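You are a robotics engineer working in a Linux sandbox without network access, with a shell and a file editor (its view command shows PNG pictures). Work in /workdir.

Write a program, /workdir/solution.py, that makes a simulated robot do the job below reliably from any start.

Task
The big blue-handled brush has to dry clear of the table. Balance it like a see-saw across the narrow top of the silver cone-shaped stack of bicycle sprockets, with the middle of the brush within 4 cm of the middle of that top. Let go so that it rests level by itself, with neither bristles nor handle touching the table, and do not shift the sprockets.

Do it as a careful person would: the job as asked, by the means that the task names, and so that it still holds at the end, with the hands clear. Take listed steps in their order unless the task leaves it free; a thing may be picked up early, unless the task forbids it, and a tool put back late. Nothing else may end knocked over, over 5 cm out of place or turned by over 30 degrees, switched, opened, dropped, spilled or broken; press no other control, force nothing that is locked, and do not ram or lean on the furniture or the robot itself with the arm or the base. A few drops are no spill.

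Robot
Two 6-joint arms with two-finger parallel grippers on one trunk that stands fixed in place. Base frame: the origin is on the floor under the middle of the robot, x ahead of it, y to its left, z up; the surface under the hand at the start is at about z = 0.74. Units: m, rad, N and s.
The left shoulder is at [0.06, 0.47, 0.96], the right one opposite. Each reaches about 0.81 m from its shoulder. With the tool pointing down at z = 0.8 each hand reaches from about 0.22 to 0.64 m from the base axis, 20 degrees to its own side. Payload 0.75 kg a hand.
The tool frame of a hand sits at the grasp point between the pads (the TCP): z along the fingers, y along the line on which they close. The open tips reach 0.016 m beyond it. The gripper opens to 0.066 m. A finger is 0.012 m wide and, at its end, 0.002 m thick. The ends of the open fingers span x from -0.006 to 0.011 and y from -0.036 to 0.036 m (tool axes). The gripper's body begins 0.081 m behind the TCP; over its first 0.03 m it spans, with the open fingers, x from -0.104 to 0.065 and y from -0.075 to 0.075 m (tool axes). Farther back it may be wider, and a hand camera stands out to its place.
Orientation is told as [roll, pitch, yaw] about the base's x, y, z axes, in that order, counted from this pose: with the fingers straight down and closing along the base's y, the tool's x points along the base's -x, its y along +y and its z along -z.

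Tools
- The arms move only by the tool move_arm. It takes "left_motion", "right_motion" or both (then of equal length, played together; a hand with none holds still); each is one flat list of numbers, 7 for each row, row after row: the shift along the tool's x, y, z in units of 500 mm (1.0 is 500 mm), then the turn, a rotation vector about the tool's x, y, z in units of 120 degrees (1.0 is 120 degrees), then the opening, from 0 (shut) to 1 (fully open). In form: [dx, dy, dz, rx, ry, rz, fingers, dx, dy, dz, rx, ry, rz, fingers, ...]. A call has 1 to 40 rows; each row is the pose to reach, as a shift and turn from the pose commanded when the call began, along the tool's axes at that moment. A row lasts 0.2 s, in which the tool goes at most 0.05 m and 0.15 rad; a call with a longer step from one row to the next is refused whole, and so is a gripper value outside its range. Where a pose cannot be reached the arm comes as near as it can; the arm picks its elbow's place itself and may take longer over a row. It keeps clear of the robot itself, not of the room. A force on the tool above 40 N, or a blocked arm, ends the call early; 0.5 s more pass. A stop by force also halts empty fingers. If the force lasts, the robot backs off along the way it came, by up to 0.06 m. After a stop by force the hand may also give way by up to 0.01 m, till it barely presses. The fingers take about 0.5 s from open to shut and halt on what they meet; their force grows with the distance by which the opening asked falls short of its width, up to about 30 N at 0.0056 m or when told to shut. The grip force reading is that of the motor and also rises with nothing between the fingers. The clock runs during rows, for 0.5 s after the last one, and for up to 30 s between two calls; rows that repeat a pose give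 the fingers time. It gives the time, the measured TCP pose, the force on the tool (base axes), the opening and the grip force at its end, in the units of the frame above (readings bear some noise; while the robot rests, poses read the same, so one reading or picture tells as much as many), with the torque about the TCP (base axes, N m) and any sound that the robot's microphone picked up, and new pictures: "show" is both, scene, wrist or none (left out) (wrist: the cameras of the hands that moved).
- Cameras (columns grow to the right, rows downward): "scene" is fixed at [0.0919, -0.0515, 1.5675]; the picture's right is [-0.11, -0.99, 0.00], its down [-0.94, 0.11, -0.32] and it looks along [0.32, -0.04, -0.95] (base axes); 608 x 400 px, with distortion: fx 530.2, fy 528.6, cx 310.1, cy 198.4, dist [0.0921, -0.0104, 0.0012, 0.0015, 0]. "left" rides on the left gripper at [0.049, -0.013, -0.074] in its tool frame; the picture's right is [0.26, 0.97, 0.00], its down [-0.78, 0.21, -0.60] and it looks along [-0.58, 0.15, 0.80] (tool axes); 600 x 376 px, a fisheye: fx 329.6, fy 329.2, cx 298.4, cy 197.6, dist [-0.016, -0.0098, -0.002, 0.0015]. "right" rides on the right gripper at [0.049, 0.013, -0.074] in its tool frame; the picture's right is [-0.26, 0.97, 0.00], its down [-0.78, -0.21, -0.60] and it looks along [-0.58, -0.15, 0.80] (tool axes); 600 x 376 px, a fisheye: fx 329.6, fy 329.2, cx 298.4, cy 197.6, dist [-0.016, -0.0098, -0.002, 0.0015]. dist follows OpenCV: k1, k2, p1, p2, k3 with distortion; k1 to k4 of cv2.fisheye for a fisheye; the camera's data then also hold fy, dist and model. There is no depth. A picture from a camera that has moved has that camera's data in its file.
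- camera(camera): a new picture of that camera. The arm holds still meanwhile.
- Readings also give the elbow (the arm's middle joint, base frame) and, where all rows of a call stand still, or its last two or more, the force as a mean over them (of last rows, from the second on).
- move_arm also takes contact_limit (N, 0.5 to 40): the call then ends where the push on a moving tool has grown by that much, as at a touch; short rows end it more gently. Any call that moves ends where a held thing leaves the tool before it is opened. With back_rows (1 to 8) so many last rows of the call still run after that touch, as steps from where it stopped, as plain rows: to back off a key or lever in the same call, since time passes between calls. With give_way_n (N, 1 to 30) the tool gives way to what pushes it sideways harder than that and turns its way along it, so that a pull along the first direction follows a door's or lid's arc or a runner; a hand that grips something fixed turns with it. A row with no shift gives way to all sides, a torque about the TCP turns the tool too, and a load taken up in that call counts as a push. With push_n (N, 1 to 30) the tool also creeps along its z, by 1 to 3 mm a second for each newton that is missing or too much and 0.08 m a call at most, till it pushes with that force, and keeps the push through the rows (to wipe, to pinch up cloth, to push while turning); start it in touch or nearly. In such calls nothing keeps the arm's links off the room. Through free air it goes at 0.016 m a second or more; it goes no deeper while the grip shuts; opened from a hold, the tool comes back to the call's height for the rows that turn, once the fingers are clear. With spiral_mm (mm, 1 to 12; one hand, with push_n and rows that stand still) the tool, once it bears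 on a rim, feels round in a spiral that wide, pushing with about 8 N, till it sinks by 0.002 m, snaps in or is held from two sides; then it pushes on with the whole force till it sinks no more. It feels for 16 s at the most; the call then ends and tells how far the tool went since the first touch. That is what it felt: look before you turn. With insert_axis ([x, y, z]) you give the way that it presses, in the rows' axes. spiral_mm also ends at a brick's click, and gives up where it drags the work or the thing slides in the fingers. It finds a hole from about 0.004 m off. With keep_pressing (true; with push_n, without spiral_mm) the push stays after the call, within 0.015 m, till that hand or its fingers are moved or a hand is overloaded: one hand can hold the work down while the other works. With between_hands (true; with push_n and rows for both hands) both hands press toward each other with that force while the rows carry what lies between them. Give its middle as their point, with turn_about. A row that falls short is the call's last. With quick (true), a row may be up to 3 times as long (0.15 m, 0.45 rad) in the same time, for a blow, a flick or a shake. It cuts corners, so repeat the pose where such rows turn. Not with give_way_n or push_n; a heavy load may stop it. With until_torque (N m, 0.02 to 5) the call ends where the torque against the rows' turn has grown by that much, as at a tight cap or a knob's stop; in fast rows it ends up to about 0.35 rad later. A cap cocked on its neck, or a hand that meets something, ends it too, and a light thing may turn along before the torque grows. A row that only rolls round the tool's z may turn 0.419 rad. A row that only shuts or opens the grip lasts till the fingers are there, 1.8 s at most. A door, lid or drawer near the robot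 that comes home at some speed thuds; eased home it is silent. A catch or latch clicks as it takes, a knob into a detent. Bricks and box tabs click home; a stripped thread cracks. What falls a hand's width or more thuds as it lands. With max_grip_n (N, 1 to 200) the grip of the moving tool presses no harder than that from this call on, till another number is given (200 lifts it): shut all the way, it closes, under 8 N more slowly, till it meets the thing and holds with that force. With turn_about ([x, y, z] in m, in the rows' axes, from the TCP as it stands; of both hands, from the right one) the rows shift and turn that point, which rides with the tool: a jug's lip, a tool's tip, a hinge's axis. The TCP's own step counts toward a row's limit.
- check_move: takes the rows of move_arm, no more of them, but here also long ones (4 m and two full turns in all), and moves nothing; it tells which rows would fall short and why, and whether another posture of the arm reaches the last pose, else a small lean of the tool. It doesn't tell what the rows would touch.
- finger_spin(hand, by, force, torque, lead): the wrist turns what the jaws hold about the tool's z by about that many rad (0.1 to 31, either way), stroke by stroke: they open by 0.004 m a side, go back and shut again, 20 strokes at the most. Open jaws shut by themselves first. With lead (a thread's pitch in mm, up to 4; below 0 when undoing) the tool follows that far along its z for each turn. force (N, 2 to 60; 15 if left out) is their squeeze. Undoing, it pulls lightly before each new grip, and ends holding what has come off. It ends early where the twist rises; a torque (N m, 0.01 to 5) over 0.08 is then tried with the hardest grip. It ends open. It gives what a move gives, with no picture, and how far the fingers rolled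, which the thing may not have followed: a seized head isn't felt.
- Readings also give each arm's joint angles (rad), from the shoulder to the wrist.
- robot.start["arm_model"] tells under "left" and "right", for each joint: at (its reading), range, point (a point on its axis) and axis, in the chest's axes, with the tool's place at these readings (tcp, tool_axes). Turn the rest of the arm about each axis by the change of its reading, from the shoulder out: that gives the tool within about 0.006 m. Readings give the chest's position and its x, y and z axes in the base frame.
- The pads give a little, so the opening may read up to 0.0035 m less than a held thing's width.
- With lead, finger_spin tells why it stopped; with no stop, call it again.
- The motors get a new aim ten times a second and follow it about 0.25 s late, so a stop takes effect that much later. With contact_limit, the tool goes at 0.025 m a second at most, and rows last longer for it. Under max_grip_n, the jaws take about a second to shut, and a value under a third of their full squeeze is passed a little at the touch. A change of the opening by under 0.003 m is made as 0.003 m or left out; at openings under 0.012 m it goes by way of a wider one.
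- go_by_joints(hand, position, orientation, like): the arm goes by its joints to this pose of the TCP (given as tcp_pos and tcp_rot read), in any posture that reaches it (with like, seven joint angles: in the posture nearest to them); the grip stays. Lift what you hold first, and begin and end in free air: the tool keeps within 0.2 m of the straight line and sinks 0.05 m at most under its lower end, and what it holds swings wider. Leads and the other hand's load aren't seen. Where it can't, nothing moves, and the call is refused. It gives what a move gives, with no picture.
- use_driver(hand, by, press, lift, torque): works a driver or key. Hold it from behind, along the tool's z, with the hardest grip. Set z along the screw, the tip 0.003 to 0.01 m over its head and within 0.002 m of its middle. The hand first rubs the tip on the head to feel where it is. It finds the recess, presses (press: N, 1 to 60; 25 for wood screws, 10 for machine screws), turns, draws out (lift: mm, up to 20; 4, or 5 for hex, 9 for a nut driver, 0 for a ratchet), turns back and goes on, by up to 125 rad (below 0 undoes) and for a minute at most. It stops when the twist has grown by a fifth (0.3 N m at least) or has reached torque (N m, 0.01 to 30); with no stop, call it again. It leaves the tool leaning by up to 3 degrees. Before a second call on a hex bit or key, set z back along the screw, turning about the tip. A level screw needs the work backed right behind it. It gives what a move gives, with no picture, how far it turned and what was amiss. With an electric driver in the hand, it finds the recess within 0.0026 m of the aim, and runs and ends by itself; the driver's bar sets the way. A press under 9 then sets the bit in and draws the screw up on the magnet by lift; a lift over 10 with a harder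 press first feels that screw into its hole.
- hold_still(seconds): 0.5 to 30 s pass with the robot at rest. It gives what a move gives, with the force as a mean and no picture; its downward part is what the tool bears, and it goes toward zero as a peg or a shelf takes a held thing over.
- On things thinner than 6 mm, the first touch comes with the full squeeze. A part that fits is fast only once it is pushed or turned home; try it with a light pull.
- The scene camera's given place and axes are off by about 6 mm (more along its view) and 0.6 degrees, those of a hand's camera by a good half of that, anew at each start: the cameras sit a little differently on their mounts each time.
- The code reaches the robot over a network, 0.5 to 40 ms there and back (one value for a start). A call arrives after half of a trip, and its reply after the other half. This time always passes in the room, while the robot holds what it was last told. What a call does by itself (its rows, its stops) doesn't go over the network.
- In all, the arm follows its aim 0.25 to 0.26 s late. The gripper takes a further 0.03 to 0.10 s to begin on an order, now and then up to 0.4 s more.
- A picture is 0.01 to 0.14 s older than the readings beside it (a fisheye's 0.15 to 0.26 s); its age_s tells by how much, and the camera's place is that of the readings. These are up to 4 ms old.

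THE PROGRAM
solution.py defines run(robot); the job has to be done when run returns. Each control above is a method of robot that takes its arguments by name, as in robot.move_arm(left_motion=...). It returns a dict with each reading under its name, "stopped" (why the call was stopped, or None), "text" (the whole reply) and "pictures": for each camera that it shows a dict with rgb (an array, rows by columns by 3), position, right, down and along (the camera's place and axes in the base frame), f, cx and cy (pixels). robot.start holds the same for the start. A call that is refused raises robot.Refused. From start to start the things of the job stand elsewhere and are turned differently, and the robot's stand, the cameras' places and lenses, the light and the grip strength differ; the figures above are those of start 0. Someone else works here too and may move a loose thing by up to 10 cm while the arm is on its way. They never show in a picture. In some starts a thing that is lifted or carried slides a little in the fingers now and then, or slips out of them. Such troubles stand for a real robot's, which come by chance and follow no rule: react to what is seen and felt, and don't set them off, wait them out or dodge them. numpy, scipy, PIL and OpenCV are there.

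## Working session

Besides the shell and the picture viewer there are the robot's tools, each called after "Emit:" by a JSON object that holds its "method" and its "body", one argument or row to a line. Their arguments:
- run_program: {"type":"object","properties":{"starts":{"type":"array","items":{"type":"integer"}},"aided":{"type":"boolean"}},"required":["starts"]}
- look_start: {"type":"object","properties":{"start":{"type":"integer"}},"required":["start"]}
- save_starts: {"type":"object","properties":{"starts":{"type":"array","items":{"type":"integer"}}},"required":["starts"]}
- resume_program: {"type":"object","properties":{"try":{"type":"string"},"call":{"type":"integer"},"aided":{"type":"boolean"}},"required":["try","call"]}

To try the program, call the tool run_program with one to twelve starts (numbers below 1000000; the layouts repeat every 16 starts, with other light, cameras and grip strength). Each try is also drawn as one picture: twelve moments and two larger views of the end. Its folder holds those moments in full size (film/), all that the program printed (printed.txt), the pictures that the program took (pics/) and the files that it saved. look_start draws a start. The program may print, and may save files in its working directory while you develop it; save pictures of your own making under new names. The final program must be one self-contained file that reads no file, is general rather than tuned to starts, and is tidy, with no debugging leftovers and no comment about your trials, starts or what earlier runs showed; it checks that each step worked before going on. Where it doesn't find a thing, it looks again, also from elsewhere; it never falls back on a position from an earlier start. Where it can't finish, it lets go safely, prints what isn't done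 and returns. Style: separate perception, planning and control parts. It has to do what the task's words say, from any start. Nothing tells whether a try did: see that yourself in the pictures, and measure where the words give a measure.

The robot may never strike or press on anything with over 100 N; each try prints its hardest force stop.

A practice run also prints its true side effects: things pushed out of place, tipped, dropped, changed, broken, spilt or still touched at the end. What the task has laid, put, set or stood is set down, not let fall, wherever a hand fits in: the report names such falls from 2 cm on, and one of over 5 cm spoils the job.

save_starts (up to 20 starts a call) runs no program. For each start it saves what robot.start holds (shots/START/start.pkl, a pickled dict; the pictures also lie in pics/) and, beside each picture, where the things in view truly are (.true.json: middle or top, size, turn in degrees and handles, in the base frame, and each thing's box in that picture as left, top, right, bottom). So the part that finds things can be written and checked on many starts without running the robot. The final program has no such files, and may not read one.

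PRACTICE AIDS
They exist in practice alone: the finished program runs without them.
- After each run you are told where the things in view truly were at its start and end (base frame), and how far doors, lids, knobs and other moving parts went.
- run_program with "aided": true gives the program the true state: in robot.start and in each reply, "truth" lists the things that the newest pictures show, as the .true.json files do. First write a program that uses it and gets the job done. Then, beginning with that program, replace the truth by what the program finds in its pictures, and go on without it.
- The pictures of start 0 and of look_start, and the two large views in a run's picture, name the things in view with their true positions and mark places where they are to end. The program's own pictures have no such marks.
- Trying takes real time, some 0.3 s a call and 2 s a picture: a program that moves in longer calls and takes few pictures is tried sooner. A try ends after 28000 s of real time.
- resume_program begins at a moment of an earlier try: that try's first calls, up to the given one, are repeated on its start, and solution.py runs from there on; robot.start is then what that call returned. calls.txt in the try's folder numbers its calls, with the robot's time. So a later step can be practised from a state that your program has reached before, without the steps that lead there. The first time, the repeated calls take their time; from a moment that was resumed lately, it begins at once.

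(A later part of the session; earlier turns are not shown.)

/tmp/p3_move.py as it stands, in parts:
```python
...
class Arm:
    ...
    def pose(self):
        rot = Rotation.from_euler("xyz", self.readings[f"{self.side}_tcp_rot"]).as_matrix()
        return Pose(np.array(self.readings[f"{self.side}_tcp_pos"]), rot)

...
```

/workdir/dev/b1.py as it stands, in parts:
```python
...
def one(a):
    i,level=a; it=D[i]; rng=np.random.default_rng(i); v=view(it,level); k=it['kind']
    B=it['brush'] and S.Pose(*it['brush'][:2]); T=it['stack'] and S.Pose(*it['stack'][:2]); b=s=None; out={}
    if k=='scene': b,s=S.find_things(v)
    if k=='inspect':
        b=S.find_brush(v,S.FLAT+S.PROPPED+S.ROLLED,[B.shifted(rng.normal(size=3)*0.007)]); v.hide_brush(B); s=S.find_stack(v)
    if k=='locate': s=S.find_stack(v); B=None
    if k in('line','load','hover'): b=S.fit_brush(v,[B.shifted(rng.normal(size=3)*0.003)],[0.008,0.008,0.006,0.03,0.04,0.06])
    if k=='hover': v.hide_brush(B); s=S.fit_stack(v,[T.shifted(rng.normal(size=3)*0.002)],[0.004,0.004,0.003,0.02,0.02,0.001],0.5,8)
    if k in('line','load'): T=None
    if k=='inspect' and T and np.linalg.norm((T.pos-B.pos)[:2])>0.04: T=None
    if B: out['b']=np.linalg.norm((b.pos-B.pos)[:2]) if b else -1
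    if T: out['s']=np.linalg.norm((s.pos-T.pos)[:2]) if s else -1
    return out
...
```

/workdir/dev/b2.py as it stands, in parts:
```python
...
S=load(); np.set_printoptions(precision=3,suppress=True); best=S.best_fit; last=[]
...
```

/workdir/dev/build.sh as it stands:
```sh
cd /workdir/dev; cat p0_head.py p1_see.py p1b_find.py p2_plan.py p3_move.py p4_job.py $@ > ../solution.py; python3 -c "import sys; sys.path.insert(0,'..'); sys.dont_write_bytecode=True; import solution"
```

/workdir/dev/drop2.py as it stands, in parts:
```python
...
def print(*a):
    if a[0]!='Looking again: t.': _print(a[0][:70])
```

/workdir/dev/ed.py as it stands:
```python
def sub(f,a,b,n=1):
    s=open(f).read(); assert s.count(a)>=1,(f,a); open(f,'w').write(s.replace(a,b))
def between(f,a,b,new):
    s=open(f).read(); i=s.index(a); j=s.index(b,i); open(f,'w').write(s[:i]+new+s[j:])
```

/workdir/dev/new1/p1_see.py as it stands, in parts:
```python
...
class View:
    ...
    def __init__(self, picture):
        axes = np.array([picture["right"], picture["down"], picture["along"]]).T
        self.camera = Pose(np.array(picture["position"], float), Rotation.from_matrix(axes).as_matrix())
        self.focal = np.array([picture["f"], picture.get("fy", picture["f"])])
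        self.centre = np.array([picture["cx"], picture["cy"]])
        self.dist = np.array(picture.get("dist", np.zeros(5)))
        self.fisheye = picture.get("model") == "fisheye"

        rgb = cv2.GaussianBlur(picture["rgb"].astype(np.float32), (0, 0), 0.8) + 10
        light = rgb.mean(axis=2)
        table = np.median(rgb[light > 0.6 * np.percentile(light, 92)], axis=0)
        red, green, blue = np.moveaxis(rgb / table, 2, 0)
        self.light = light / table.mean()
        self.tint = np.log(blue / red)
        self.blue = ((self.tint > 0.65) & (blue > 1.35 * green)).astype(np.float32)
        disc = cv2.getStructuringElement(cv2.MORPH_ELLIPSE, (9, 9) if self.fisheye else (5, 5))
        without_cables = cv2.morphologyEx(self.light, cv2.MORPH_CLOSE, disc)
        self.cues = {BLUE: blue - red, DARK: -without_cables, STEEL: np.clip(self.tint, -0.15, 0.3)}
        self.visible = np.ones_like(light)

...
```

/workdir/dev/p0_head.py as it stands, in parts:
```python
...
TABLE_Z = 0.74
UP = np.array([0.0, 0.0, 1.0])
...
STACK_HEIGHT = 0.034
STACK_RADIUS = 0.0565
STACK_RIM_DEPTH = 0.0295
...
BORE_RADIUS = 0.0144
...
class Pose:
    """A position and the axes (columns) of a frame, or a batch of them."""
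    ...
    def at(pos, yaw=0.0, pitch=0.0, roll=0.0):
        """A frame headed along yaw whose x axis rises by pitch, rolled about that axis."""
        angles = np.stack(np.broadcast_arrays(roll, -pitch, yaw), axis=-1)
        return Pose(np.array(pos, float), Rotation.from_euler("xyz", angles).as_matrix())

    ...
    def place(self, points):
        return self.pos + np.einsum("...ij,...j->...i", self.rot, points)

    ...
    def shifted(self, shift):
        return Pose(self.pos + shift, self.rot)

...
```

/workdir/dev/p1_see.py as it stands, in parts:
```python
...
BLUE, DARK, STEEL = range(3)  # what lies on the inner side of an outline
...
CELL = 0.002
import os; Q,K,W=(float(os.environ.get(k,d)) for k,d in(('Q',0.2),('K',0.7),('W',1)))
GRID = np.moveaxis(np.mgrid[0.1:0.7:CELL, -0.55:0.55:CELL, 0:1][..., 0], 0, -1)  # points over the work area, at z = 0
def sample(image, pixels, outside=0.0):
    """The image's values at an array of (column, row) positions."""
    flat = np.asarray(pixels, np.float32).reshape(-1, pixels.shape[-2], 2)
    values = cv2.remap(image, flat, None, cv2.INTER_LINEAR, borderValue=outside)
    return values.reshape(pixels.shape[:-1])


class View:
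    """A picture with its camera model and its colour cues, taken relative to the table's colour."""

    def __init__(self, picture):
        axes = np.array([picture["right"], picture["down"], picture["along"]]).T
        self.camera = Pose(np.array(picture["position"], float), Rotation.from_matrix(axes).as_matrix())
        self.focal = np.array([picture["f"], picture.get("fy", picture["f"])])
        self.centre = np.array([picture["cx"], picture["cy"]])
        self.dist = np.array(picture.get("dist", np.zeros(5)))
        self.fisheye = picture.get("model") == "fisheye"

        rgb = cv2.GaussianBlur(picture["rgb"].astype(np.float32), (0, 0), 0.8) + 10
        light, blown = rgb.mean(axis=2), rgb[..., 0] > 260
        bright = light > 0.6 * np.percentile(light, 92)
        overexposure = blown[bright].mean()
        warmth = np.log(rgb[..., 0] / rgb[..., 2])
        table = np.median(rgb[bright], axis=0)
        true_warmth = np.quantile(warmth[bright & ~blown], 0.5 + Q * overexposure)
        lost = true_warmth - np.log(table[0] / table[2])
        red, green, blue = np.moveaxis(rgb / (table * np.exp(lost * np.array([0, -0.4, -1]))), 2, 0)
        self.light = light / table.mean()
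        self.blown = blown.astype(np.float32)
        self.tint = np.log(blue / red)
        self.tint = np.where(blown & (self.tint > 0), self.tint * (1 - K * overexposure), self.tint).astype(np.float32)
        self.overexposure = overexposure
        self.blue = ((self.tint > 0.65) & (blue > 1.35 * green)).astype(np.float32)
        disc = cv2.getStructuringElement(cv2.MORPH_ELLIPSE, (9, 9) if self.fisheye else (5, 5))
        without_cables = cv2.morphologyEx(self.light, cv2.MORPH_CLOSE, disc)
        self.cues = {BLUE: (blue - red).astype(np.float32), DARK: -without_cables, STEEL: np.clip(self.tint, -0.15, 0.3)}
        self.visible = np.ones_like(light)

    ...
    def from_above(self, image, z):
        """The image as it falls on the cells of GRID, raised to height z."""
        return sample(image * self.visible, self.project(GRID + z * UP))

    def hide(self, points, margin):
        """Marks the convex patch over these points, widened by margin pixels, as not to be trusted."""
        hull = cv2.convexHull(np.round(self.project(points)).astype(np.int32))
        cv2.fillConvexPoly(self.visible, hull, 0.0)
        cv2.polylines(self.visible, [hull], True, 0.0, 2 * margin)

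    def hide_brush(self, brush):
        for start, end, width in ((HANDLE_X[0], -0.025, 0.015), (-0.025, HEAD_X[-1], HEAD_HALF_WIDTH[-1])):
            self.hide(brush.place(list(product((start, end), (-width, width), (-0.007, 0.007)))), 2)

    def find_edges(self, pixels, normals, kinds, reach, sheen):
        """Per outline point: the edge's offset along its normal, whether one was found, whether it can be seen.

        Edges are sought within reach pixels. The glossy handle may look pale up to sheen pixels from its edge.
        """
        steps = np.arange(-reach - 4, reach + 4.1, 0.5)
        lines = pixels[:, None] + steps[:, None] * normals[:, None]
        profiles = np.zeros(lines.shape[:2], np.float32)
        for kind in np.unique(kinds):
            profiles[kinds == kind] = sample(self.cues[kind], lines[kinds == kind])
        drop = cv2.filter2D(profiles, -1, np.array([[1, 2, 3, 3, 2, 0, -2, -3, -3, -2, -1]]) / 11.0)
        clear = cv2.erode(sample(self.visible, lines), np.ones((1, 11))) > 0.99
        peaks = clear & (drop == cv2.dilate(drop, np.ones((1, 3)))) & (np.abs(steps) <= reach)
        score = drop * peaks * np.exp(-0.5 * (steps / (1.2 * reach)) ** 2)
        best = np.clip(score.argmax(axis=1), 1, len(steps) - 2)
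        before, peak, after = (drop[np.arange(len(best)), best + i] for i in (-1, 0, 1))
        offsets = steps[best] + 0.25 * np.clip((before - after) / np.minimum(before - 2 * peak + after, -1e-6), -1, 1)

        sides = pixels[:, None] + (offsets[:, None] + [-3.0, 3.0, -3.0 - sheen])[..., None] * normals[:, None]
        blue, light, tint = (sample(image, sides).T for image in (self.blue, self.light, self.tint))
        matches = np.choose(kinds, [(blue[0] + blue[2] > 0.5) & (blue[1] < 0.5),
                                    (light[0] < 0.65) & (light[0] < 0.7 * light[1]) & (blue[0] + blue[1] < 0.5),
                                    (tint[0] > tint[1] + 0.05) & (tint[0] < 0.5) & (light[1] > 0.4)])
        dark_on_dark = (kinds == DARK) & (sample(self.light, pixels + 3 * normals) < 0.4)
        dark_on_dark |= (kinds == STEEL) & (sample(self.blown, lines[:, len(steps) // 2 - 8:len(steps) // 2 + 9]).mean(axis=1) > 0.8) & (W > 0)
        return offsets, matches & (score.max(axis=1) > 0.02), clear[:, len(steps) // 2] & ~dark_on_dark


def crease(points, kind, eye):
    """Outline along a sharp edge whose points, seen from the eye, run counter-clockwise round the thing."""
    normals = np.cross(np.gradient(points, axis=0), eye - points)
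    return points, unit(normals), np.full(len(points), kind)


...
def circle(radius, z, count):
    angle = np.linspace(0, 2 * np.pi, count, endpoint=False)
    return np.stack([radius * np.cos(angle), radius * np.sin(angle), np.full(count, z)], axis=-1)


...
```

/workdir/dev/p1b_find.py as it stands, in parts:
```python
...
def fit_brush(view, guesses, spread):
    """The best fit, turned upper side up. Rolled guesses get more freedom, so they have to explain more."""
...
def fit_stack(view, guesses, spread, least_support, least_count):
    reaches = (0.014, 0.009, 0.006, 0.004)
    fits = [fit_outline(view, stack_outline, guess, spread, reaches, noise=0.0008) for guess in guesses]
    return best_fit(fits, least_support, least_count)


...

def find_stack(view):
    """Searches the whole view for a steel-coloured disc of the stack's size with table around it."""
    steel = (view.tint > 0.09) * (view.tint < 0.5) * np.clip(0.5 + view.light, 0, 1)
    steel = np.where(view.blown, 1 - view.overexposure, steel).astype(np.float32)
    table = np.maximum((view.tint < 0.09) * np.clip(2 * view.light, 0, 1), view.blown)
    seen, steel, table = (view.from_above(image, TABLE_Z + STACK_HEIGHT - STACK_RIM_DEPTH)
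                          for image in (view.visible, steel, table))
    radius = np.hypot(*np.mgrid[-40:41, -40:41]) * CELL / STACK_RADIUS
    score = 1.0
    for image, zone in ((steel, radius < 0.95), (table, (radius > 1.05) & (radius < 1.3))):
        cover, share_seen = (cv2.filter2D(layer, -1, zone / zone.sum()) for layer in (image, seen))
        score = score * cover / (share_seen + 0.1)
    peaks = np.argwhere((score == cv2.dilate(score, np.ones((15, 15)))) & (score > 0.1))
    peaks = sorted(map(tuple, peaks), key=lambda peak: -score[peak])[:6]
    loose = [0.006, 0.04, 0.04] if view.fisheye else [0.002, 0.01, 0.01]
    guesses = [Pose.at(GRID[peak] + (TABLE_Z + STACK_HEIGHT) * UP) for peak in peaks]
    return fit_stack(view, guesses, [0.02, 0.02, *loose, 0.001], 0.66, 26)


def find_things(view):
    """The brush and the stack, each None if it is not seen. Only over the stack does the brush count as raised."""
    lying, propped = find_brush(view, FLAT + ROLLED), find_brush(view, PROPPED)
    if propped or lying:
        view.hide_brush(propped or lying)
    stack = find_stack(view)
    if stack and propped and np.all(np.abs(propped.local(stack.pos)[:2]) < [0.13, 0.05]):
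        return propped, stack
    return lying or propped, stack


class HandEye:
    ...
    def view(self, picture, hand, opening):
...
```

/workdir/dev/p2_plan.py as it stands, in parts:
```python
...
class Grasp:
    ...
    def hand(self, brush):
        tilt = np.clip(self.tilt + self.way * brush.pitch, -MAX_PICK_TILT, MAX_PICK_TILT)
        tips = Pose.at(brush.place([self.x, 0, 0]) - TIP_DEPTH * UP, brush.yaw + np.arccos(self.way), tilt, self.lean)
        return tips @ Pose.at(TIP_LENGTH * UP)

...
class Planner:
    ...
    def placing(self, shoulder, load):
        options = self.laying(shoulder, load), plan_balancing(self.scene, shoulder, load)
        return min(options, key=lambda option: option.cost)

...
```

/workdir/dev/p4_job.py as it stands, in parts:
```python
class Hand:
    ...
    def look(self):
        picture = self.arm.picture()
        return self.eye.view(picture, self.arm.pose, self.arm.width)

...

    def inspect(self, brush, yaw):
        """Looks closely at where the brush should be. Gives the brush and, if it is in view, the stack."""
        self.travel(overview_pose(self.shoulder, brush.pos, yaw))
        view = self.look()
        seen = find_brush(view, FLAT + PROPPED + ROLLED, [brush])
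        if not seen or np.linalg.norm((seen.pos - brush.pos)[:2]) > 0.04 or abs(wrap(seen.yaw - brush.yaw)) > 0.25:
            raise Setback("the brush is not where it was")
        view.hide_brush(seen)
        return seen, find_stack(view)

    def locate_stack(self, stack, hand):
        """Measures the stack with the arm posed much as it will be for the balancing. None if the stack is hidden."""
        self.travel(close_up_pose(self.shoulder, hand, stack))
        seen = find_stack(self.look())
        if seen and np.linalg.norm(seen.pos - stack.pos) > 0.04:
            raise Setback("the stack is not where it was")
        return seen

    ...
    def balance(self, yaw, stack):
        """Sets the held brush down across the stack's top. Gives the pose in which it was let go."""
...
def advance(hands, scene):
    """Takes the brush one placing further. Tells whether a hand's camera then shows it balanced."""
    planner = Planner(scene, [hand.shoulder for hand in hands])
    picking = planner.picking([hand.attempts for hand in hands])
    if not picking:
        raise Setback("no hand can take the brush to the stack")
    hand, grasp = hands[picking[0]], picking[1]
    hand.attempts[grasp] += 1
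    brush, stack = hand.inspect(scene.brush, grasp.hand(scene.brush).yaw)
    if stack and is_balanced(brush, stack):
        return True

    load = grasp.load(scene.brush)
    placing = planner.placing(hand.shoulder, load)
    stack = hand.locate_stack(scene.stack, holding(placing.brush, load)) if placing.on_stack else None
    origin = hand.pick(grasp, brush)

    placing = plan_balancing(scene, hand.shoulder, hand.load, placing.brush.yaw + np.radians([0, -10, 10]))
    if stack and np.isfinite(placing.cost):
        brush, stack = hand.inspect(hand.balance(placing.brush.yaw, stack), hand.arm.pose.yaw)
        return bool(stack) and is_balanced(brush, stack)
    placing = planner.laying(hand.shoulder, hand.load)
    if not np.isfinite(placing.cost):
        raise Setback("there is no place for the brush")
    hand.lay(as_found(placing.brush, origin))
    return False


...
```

View /workdir/pics/m.png

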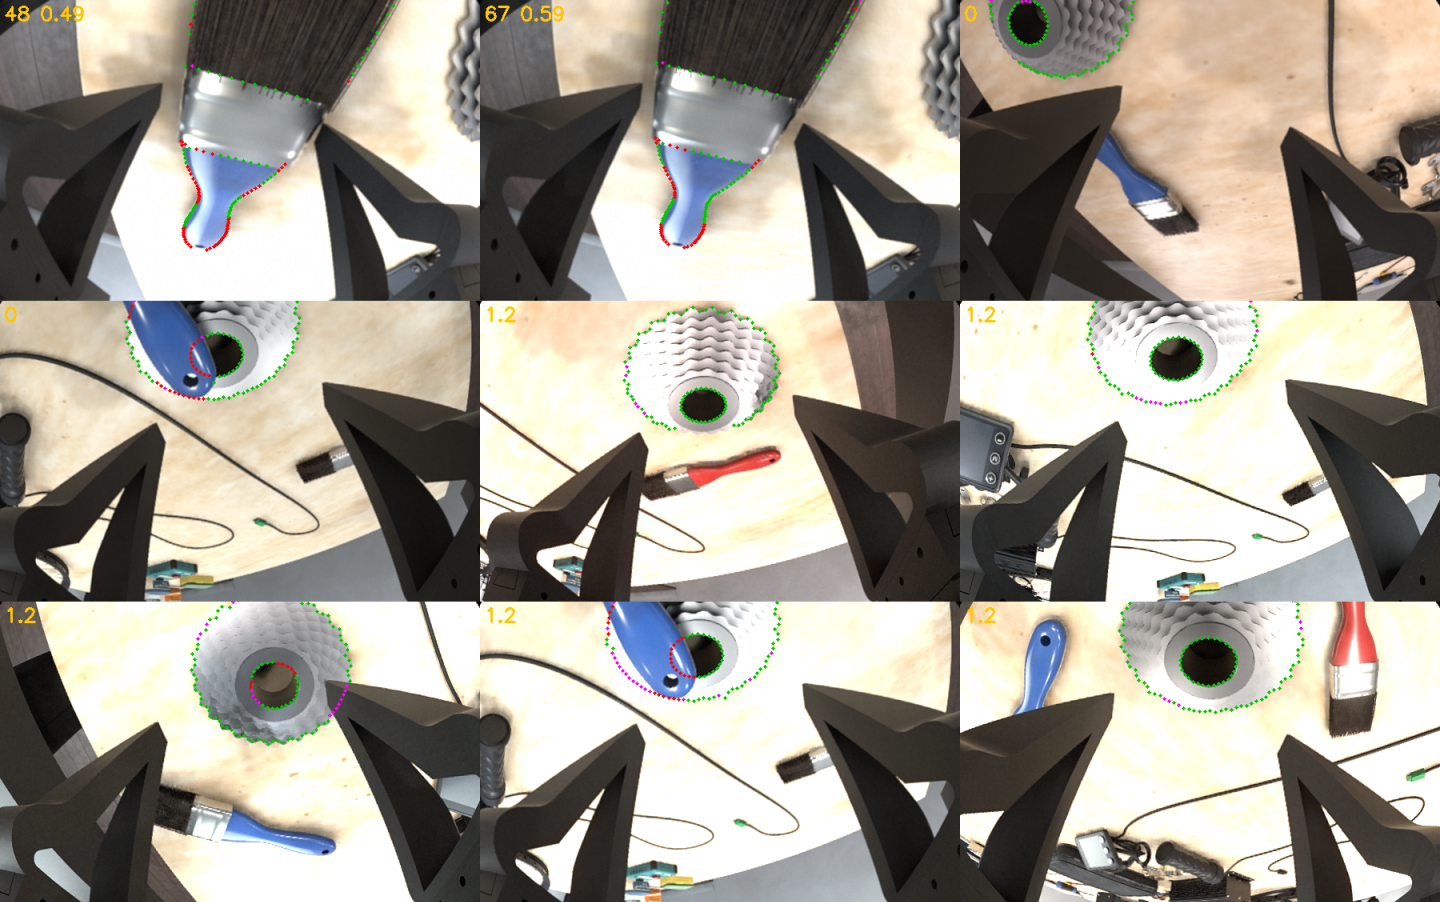

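```bash
cd /workdir/dev; export OMP_NUM_THREADS=1 OPENBLAS_NUM_THREADS=1; python3 - <<'EOF'
from ed import *
f='p1_see.py'
sub(f,'''[(blue[0] + blue[2] > 0.5) & (blue[1] < 0.5),''','''[(np.maximum(tint[0], tint[2]) > np.maximum(0.45, tint[1] + 0.2)) & (blue[1] < 0.5),''')
f='p1b_find.py'
between(f,'''def find_stack(view)''','''def find_things''','''def discs(view, inside, around, radius, z):
    """The places where a disc at height z best matches one image and the ring around it another."""
    seen = view.from_above(view.visible, z)
    distance = np.hypot(*np.mgrid[-40:41, -40:41]) * CELL
    score = 1.0
    for image, zone in ((inside, distance < radius - 0.003), (around, np.abs(distance - radius - 0.009) < 0.007)):
        cover, share_seen = (cv2.filter2D(layer, -1, zone / zone.sum()) for layer in (view.from_above(image, z), seen))
        score = score * cover / (share_seen + 0.1)
    peaks = np.argwhere((score == cv2.dilate(score, np.ones((15, 15)))) & (score > 0.1))
    return [GRID[peak] for peak in sorted(map(tuple, peaks), key=lambda peak: -score[peak])[:5]]


def find_stack(view):
    """Searches the whole view for the stack: a steel-coloured disc with table around it, or its dark bore."""
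    steel = (view.tint > 0.09) * (view.tint < 0.5) * np.clip(0.5 + view.light, 0, 1)
    steel = np.where(view.blown, 1 - view.overexposure, steel)
    table = np.maximum((view.tint < 0.09) * np.clip(2 * view.light, 0, 1), view.blown)
    top = TABLE_Z + STACK_HEIGHT
    places = (discs(view, steel, table, STACK_RADIUS, top - STACK_RIM_DEPTH)
              + discs(view, view.light < 0.35, view.light > 0.35, BORE_RADIUS, top))
    loose = [0.006, 0.04, 0.04] if view.fisheye else [0.002, 0.01, 0.01]
    return fit_stack(view, [Pose.at(place + top * UP) for place in places], [0.02, 0.02, *loose, 0.001], 0.66, 26)


''')
sub('p1_see.py','return sample(image * self.visible,','return sample(np.float32(image * self.visible),')
EOF
python3 b2.py; ALL=1 python3 b1.py 0 0.4 1.1 1.3
```

```text
36 B 0.98/160 S 0.93/63 | 39 S 0.98/81 | 43 B 0.92/120 | 46 B 0.95/124 | 48 B 0.88/114 | 54 B 0.98/160 S 0.83/69 | 57 S 0.98/81 | 63 B 0.92/123 | 65 B 0.97/124 | 67 B 0.88/114 | 74 B 0.98/160 S 0.91/86 | 77 S 0.99/79 | 81 B 0.91/119 | 83 B 0.89/116 | 89 B 0.98/160 S 0.92/68 | 92 S 0.97/90 | 96 B 0.97/132 | 98 B 0.95/125 | 101 B 0.96/121 | 103 B 0.92/119 | 107 B 0.93/120 | 111 B 0.95/121 S 0.86/12 | 113 B 0.94/120 S 0.79/11 | 121 B 0.98/160 S 1.00/53
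0.0 hover.b 0+0/71 | hover.s 1+0/71 | inspect.b 0+0/76 | inspect.s 0+0/38 | line.b 0+0/76 | load.b 1+0/76 | locate.s 0+0/28 | scene.b 0+0/76 | scene.s 0+0/76
0.4 hover.b 0+0/71 | hover.s 1+0/71 | inspect.b 0+0/76 | inspect.s 0+0/38 | line.b 0+0/76 | load.b 1+0/76 | locate.s 0+0/28 | scene.b 1+0/76 | scene.s 1+0/76
1.1 hover.b 0+0/71 | hover.s 0+0/71 | inspect.b 0+0/76 | inspect.s 1+2/38 | line.b 0+0/76 | load.b 0+0/76 | locate.s 1+0/28 | scene.b 0+0/76 | scene.s 9+0/76
1.3 hover.b 0+0/71 | hover.s 1+0/71 | inspect.b 0+0/76 | inspect.s 16+1/38 | line.b 0+0/76 | load.b 0+0/76 | locate.s 8+0/28 | scene.b 1+0/76 | scene.s 18+0/76
```

```bash
cd /workdir/dev; export OMP_NUM_THREADS=1 OPENBLAS_NUM_THREADS=1; python3 - <<'EOF'
from ed import *
f='p1_see.py'
between(f,'import os; Q,K,W','GRID =','')
sub(f,'''class View:
''','''def table_colour(rgb, blown):
    """The colour of the table, given its pixels. Overexposed ones lose its warm hue, so that comes from the others."""
    colour = np.median(rgb, axis=0)
    warmth = np.quantile(rgb[~blown, 0] / rgb[~blown, 2], 0.5 + 0.2 * blown.mean())
    return np.float32(colour * (colour[0] / colour[2] / warmth) ** np.array([0, 0.4, 1]))


class View:
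''')
between(f,'''        light, blown = rgb.mean(axis=2)''','''        self.blue =''','''        light, blown = rgb.mean(axis=2), rgb[..., 0] > 260
        bright = light > 0.6 * np.percentile(light, 92)
        table = table_colour(rgb[bright], blown[bright])
        red, green, blue = np.moveaxis(rgb / table, 2, 0)
        self.light = light / table.mean()
        # A blown pixel looks as grey as steel. The more of them there are, the likelier it shows the table.
        self.blown, self.overexposure = np.float32(blown), float(blown[bright].mean())
        self.tint = np.log(blue / red) * (1 - 0.7 * self.overexposure * self.blown * (blue > red))
''')
sub(f,'BLUE: (blue - red).astype(np.float32),','BLUE: blue - red,')
between(f,'''        matches = np.choose(kinds''','''def crease''','''        bluest = np.maximum(tint[0], tint[2])
        matches = np.choose(kinds, [(bluest > 0.45) & (bluest > tint[1] + 0.2) & (blue[1] < 0.5),
                                    (light[0] < 0.65) & (light[0] < 0.7 * light[1]) & (blue[0] + blue[1] < 0.5),
                                    (tint[0] > tint[1] + 0.05) & (tint[0] < 0.5) & (light[1] > 0.4)])
        dark_on_dark = (kinds == DARK) & (sample(self.light, pixels + 3 * normals) < 0.4)
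        white_on_white = (kinds == STEEL) & (sample(self.blown, lines[:, np.abs(steps) <= 4]).mean(axis=1) > 0.8)
        in_view = clear[:, len(steps) // 2] & ~dark_on_dark & ~white_on_white
        return offsets, matches & (score.max(axis=1) > 0.02), in_view


''')
f='p1b_find.py'
sub(f,'''def find_stack(view):
    """Searches the whole view for the stack: a steel-coloured disc with table around it, or its dark bore."""''','''def find_stack(view, expected=()):
    """Searches where the stack is expected, at steel-coloured discs with table around them and at dark bores."""''')
sub(f,'''    loose = [0.006, 0.04, 0.04] if view.fisheye else [0.002, 0.01, 0.01]
    return fit_stack(view, [Pose.at(place + top * UP) for place in places], [0.02, 0.02, *loose, 0.001], 0.66, 26)
''','''    guesses = [Pose.at(place + top * UP) for place in places]
    loose = [0.006, 0.04, 0.04] if view.fisheye else [0.002, 0.01, 0.01]
    return fit_stack(view, [*guesses, *expected], [0.02, 0.02, *loose, 0.001], 0.66, 26)
''')
f='p4_job.py'
sub(f,'def inspect(self, brush, yaw):','def inspect(self, brush, stack, yaw):')
sub(f,'return seen, find_stack(view)','return seen, find_stack(view, [stack])')
sub(f,'seen = find_stack(self.look())','seen = find_stack(self.look(), [stack])')
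sub(f,'hand.inspect(scene.brush, grasp.hand(scene.brush).yaw)','hand.inspect(scene.brush, scene.stack, grasp.hand(scene.brush).yaw)')
sub(f,'''        brush, stack = hand.inspect(hand.balance(placing.brush.yaw, stack), hand.arm.pose.yaw)
''','''        brush = hand.balance(placing.brush.yaw, stack)
        brush, stack = hand.inspect(brush, stack, hand.arm.pose.yaw)
''')
sub('b1.py',"v.hide_brush(B); s=S.find_stack(v)","v.hide_brush(B); s=S.find_stack(v,[T.shifted(rng.normal(size=3)*[.006,.006,.003])] if T else [])")
sub('b1.py',"s=S.find_stack(v); B=None","s=S.find_stack(v,[T.shifted(rng.normal(size=3)*[.009,.009,.003])]); B=None")
EOF
cat > b5.py <<'EOF'
# false sightings: wrong guesses, and far-off stacks
from b1 import *
def fp(a):
    i,level=a; it=D[i]; rng=np.random.default_rng(i); v=view(it,level); o={}
    def off(lo,hi): t=rng.uniform(0,6.3); return rng.uniform(lo,hi)*np.array([np.cos(t),np.sin(t),0])
    B=it['brush'] and S.Pose(*it['brush'][:2]); T=it['stack'] and S.Pose(*it['stack'][:2])
    far=lambda p,q,d:bool(p) and np.linalg.norm((p.pos-q.pos)[:2])>d
    if it['kind']=='line': o['line']=far(S.fit_brush(v,[B.shifted(off(.03,.1))],[0.008,0.008,0.006,0.03,0.04,0.06]),B,0.008)
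    if it['kind']=='hover':
        v.hide_brush(B); o['hover']=np.mean([far(S.fit_stack(v,[T.shifted(off(.04,.1))],[0.004,0.004,0.003,0.02,0.02,0.001],0.5,8),T,0.01) for _ in range(4)])
    if it['kind']=='locate' or it['kind']=='inspect' and T:
        if B and it['kind']=='inspect': v.hide_brush(B)
        o['moved']=far(S.find_stack(v,[T.shifted(off(.04,.1))]),T,0.02)
        v.hide(T.place(S.circle(0.06,-0.03,20)),5); v.hide(T.place(S.circle(0.03,0,20)),5); o['gone']=bool(S.find_stack(v))
    if it['kind']=='scene':
        v.hide_brush(B); v.hide(T.place(S.circle(0.06,-0.03,20)),3); v.hide(T.place(S.circle(0.03,0,20)),3); b,s=S.find_things(v); o['sceneB']=bool(b); o['sceneS']=bool(s)
    return o
with mp.Pool() as P:
    for level in map(float,sys.argv[1:]):
        R=collections.defaultdict(list)
        for o in P.map(fp,[(i,level) for i in range(len(D))],8):
            for k,e in o.items(): R[k].append(e)
        print('false',level,{k:f'{sum(e):.1f}/{len(e)}' for k,e in R.items()},flush=True)
EOF
python3 b2.py; ALL=1 python3 b1.py 0 0.4 1.1 1.3; python3 b5.py 0 1.0 1.2
```

```text
36 B 0.98/160 S 0.93/63 | 39 S 0.98/81 | 43 B 0.92/120 | 46 B 0.95/124 | 48 B 0.88/114 | 54 B 0.98/160 S 0.83/69 | 57 S 0.98/81 | 63 B 0.92/123 | 65 B 0.97/124 | 67 B 0.88/114 | 74 B 0.98/160 S 0.91/86 | 77 S 0.99/79 | 81 B 0.91/119 | 83 B 0.89/116 | 89 B 0.98/160 S 0.92/68 | 92 S 0.97/90 | 96 B 0.97/132 | 98 B 0.95/125 | 101 B 0.96/121 | 103 B 0.92/119 | 107 B 0.93/120 | 111 B 0.95/121 S 0.86/12 | 113 B 0.94/120 S 0.93/14 | 121 B 0.98/160 S 1.00/53
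0.0 hover.b 0+0/71 | hover.s 1+0/71 | inspect.b 0+0/76 | inspect.s 0+0/38 | line.b 0+0/76 | load.b 1+0/76 | locate.s 0+0/28 | scene.b 0+0/76 | scene.s 0+0/76
0.4 hover.b 0+0/71 | hover.s 1+0/71 | inspect.b 0+0/76 | inspect.s 0+0/38 | line.b 0+0/76 | load.b 1+0/76 | locate.s 0+0/28 | scene.b 1+0/76 | scene.s 1+0/76
1.1 hover.b 0+0/71 | hover.s 0+0/71 | inspect.b 0+0/76 | inspect.s 0+1/38 | line.b 0+0/76 | load.b 0+0/76 | locate.s 0+0/28 | scene.b 0+0/76 | scene.s 10+0/76
1.3 hover.b 0+0/71 | hover.s 1+0/71 | inspect.b 0+0/76 | inspect.s 7+0/38 | line.b 0+0/76 | load.b 0+0/76 | locate.s 3+1/28 | scene.b 1+0/76 | scene.s 24+0/76
false 0.0 {'sceneB': '0.0/76', 'sceneS': '2.0/76', 'moved': '0.0/76', 'gone': '2.0/76', 'line': '0.0/76', 'hover': '0.2/71'}
false 1.0 {'sceneB': '0.0/76', 'sceneS': '2.0/76', 'moved': '0.0/76', 'gone': '1.0/76', 'line': '0.0/76', 'hover': '1.5/71'}
false 1.2 {'sceneB': '0.0/76', 'sceneS': '2.0/76', 'moved': '2.0/76', 'gone': '3.0/76', 'line': '0.0/76', 'hover': '2.5/71'}
```

```bash
cd /workdir; ls; ls dev; cat dev/build.sh; wc -l dev/p*.py
```

```text
dev
pics
runs
shots
solution.py
start0
b0.py
b1.py
b2.py
b3.py
b4.py
b5.py
base.py
bench.pkl
build.sh
bundle.py
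cal.py
cam.py
clean_025.py
ctl.py
data.py
dbg.py
drop.py
drop2.py
e1.py
e2.py
e3.py
e4.py
e5.py
e6.py
e7.py
e8.py
ed.py
f1.py
face.py
fail.py
fake.py
fe.py
fitshape.py
fitshape2.py
fitstack.py
frames.py
kin.py
m1.py
new1
old1
old2
old3
old4
p0_head.py
p1_see.py
p1b_find.py
p2_plan.py
p3_move.py
p4_job.py
proxy.py
rep.py
s1.py
s2.py
s3.py
s4.py
s5.py
s6.py
s7.py
t1.py
t2.py
t3.py
t4.py
tr.py
v1.py
v2.py
v3.py
v4.py
v5.py
cd /workdir/dev; cat p0_head.py p1_see.py p1b_find.py p2_plan.py p3_move.py p4_job.py $@ > ../solution.py; python3 -c "import sys; sys.path.insert(0,'..'); sys.dont_write_bytecode=True; import solution"
  115 dev/p0_head.py
  226 dev/p1_see.py
  120 dev/p1b_find.py
  210 dev/p2_plan.py
  151 dev/p3_move.py
  238 dev/p4_job.py
   28 dev/proxy.py
 1088 total
```

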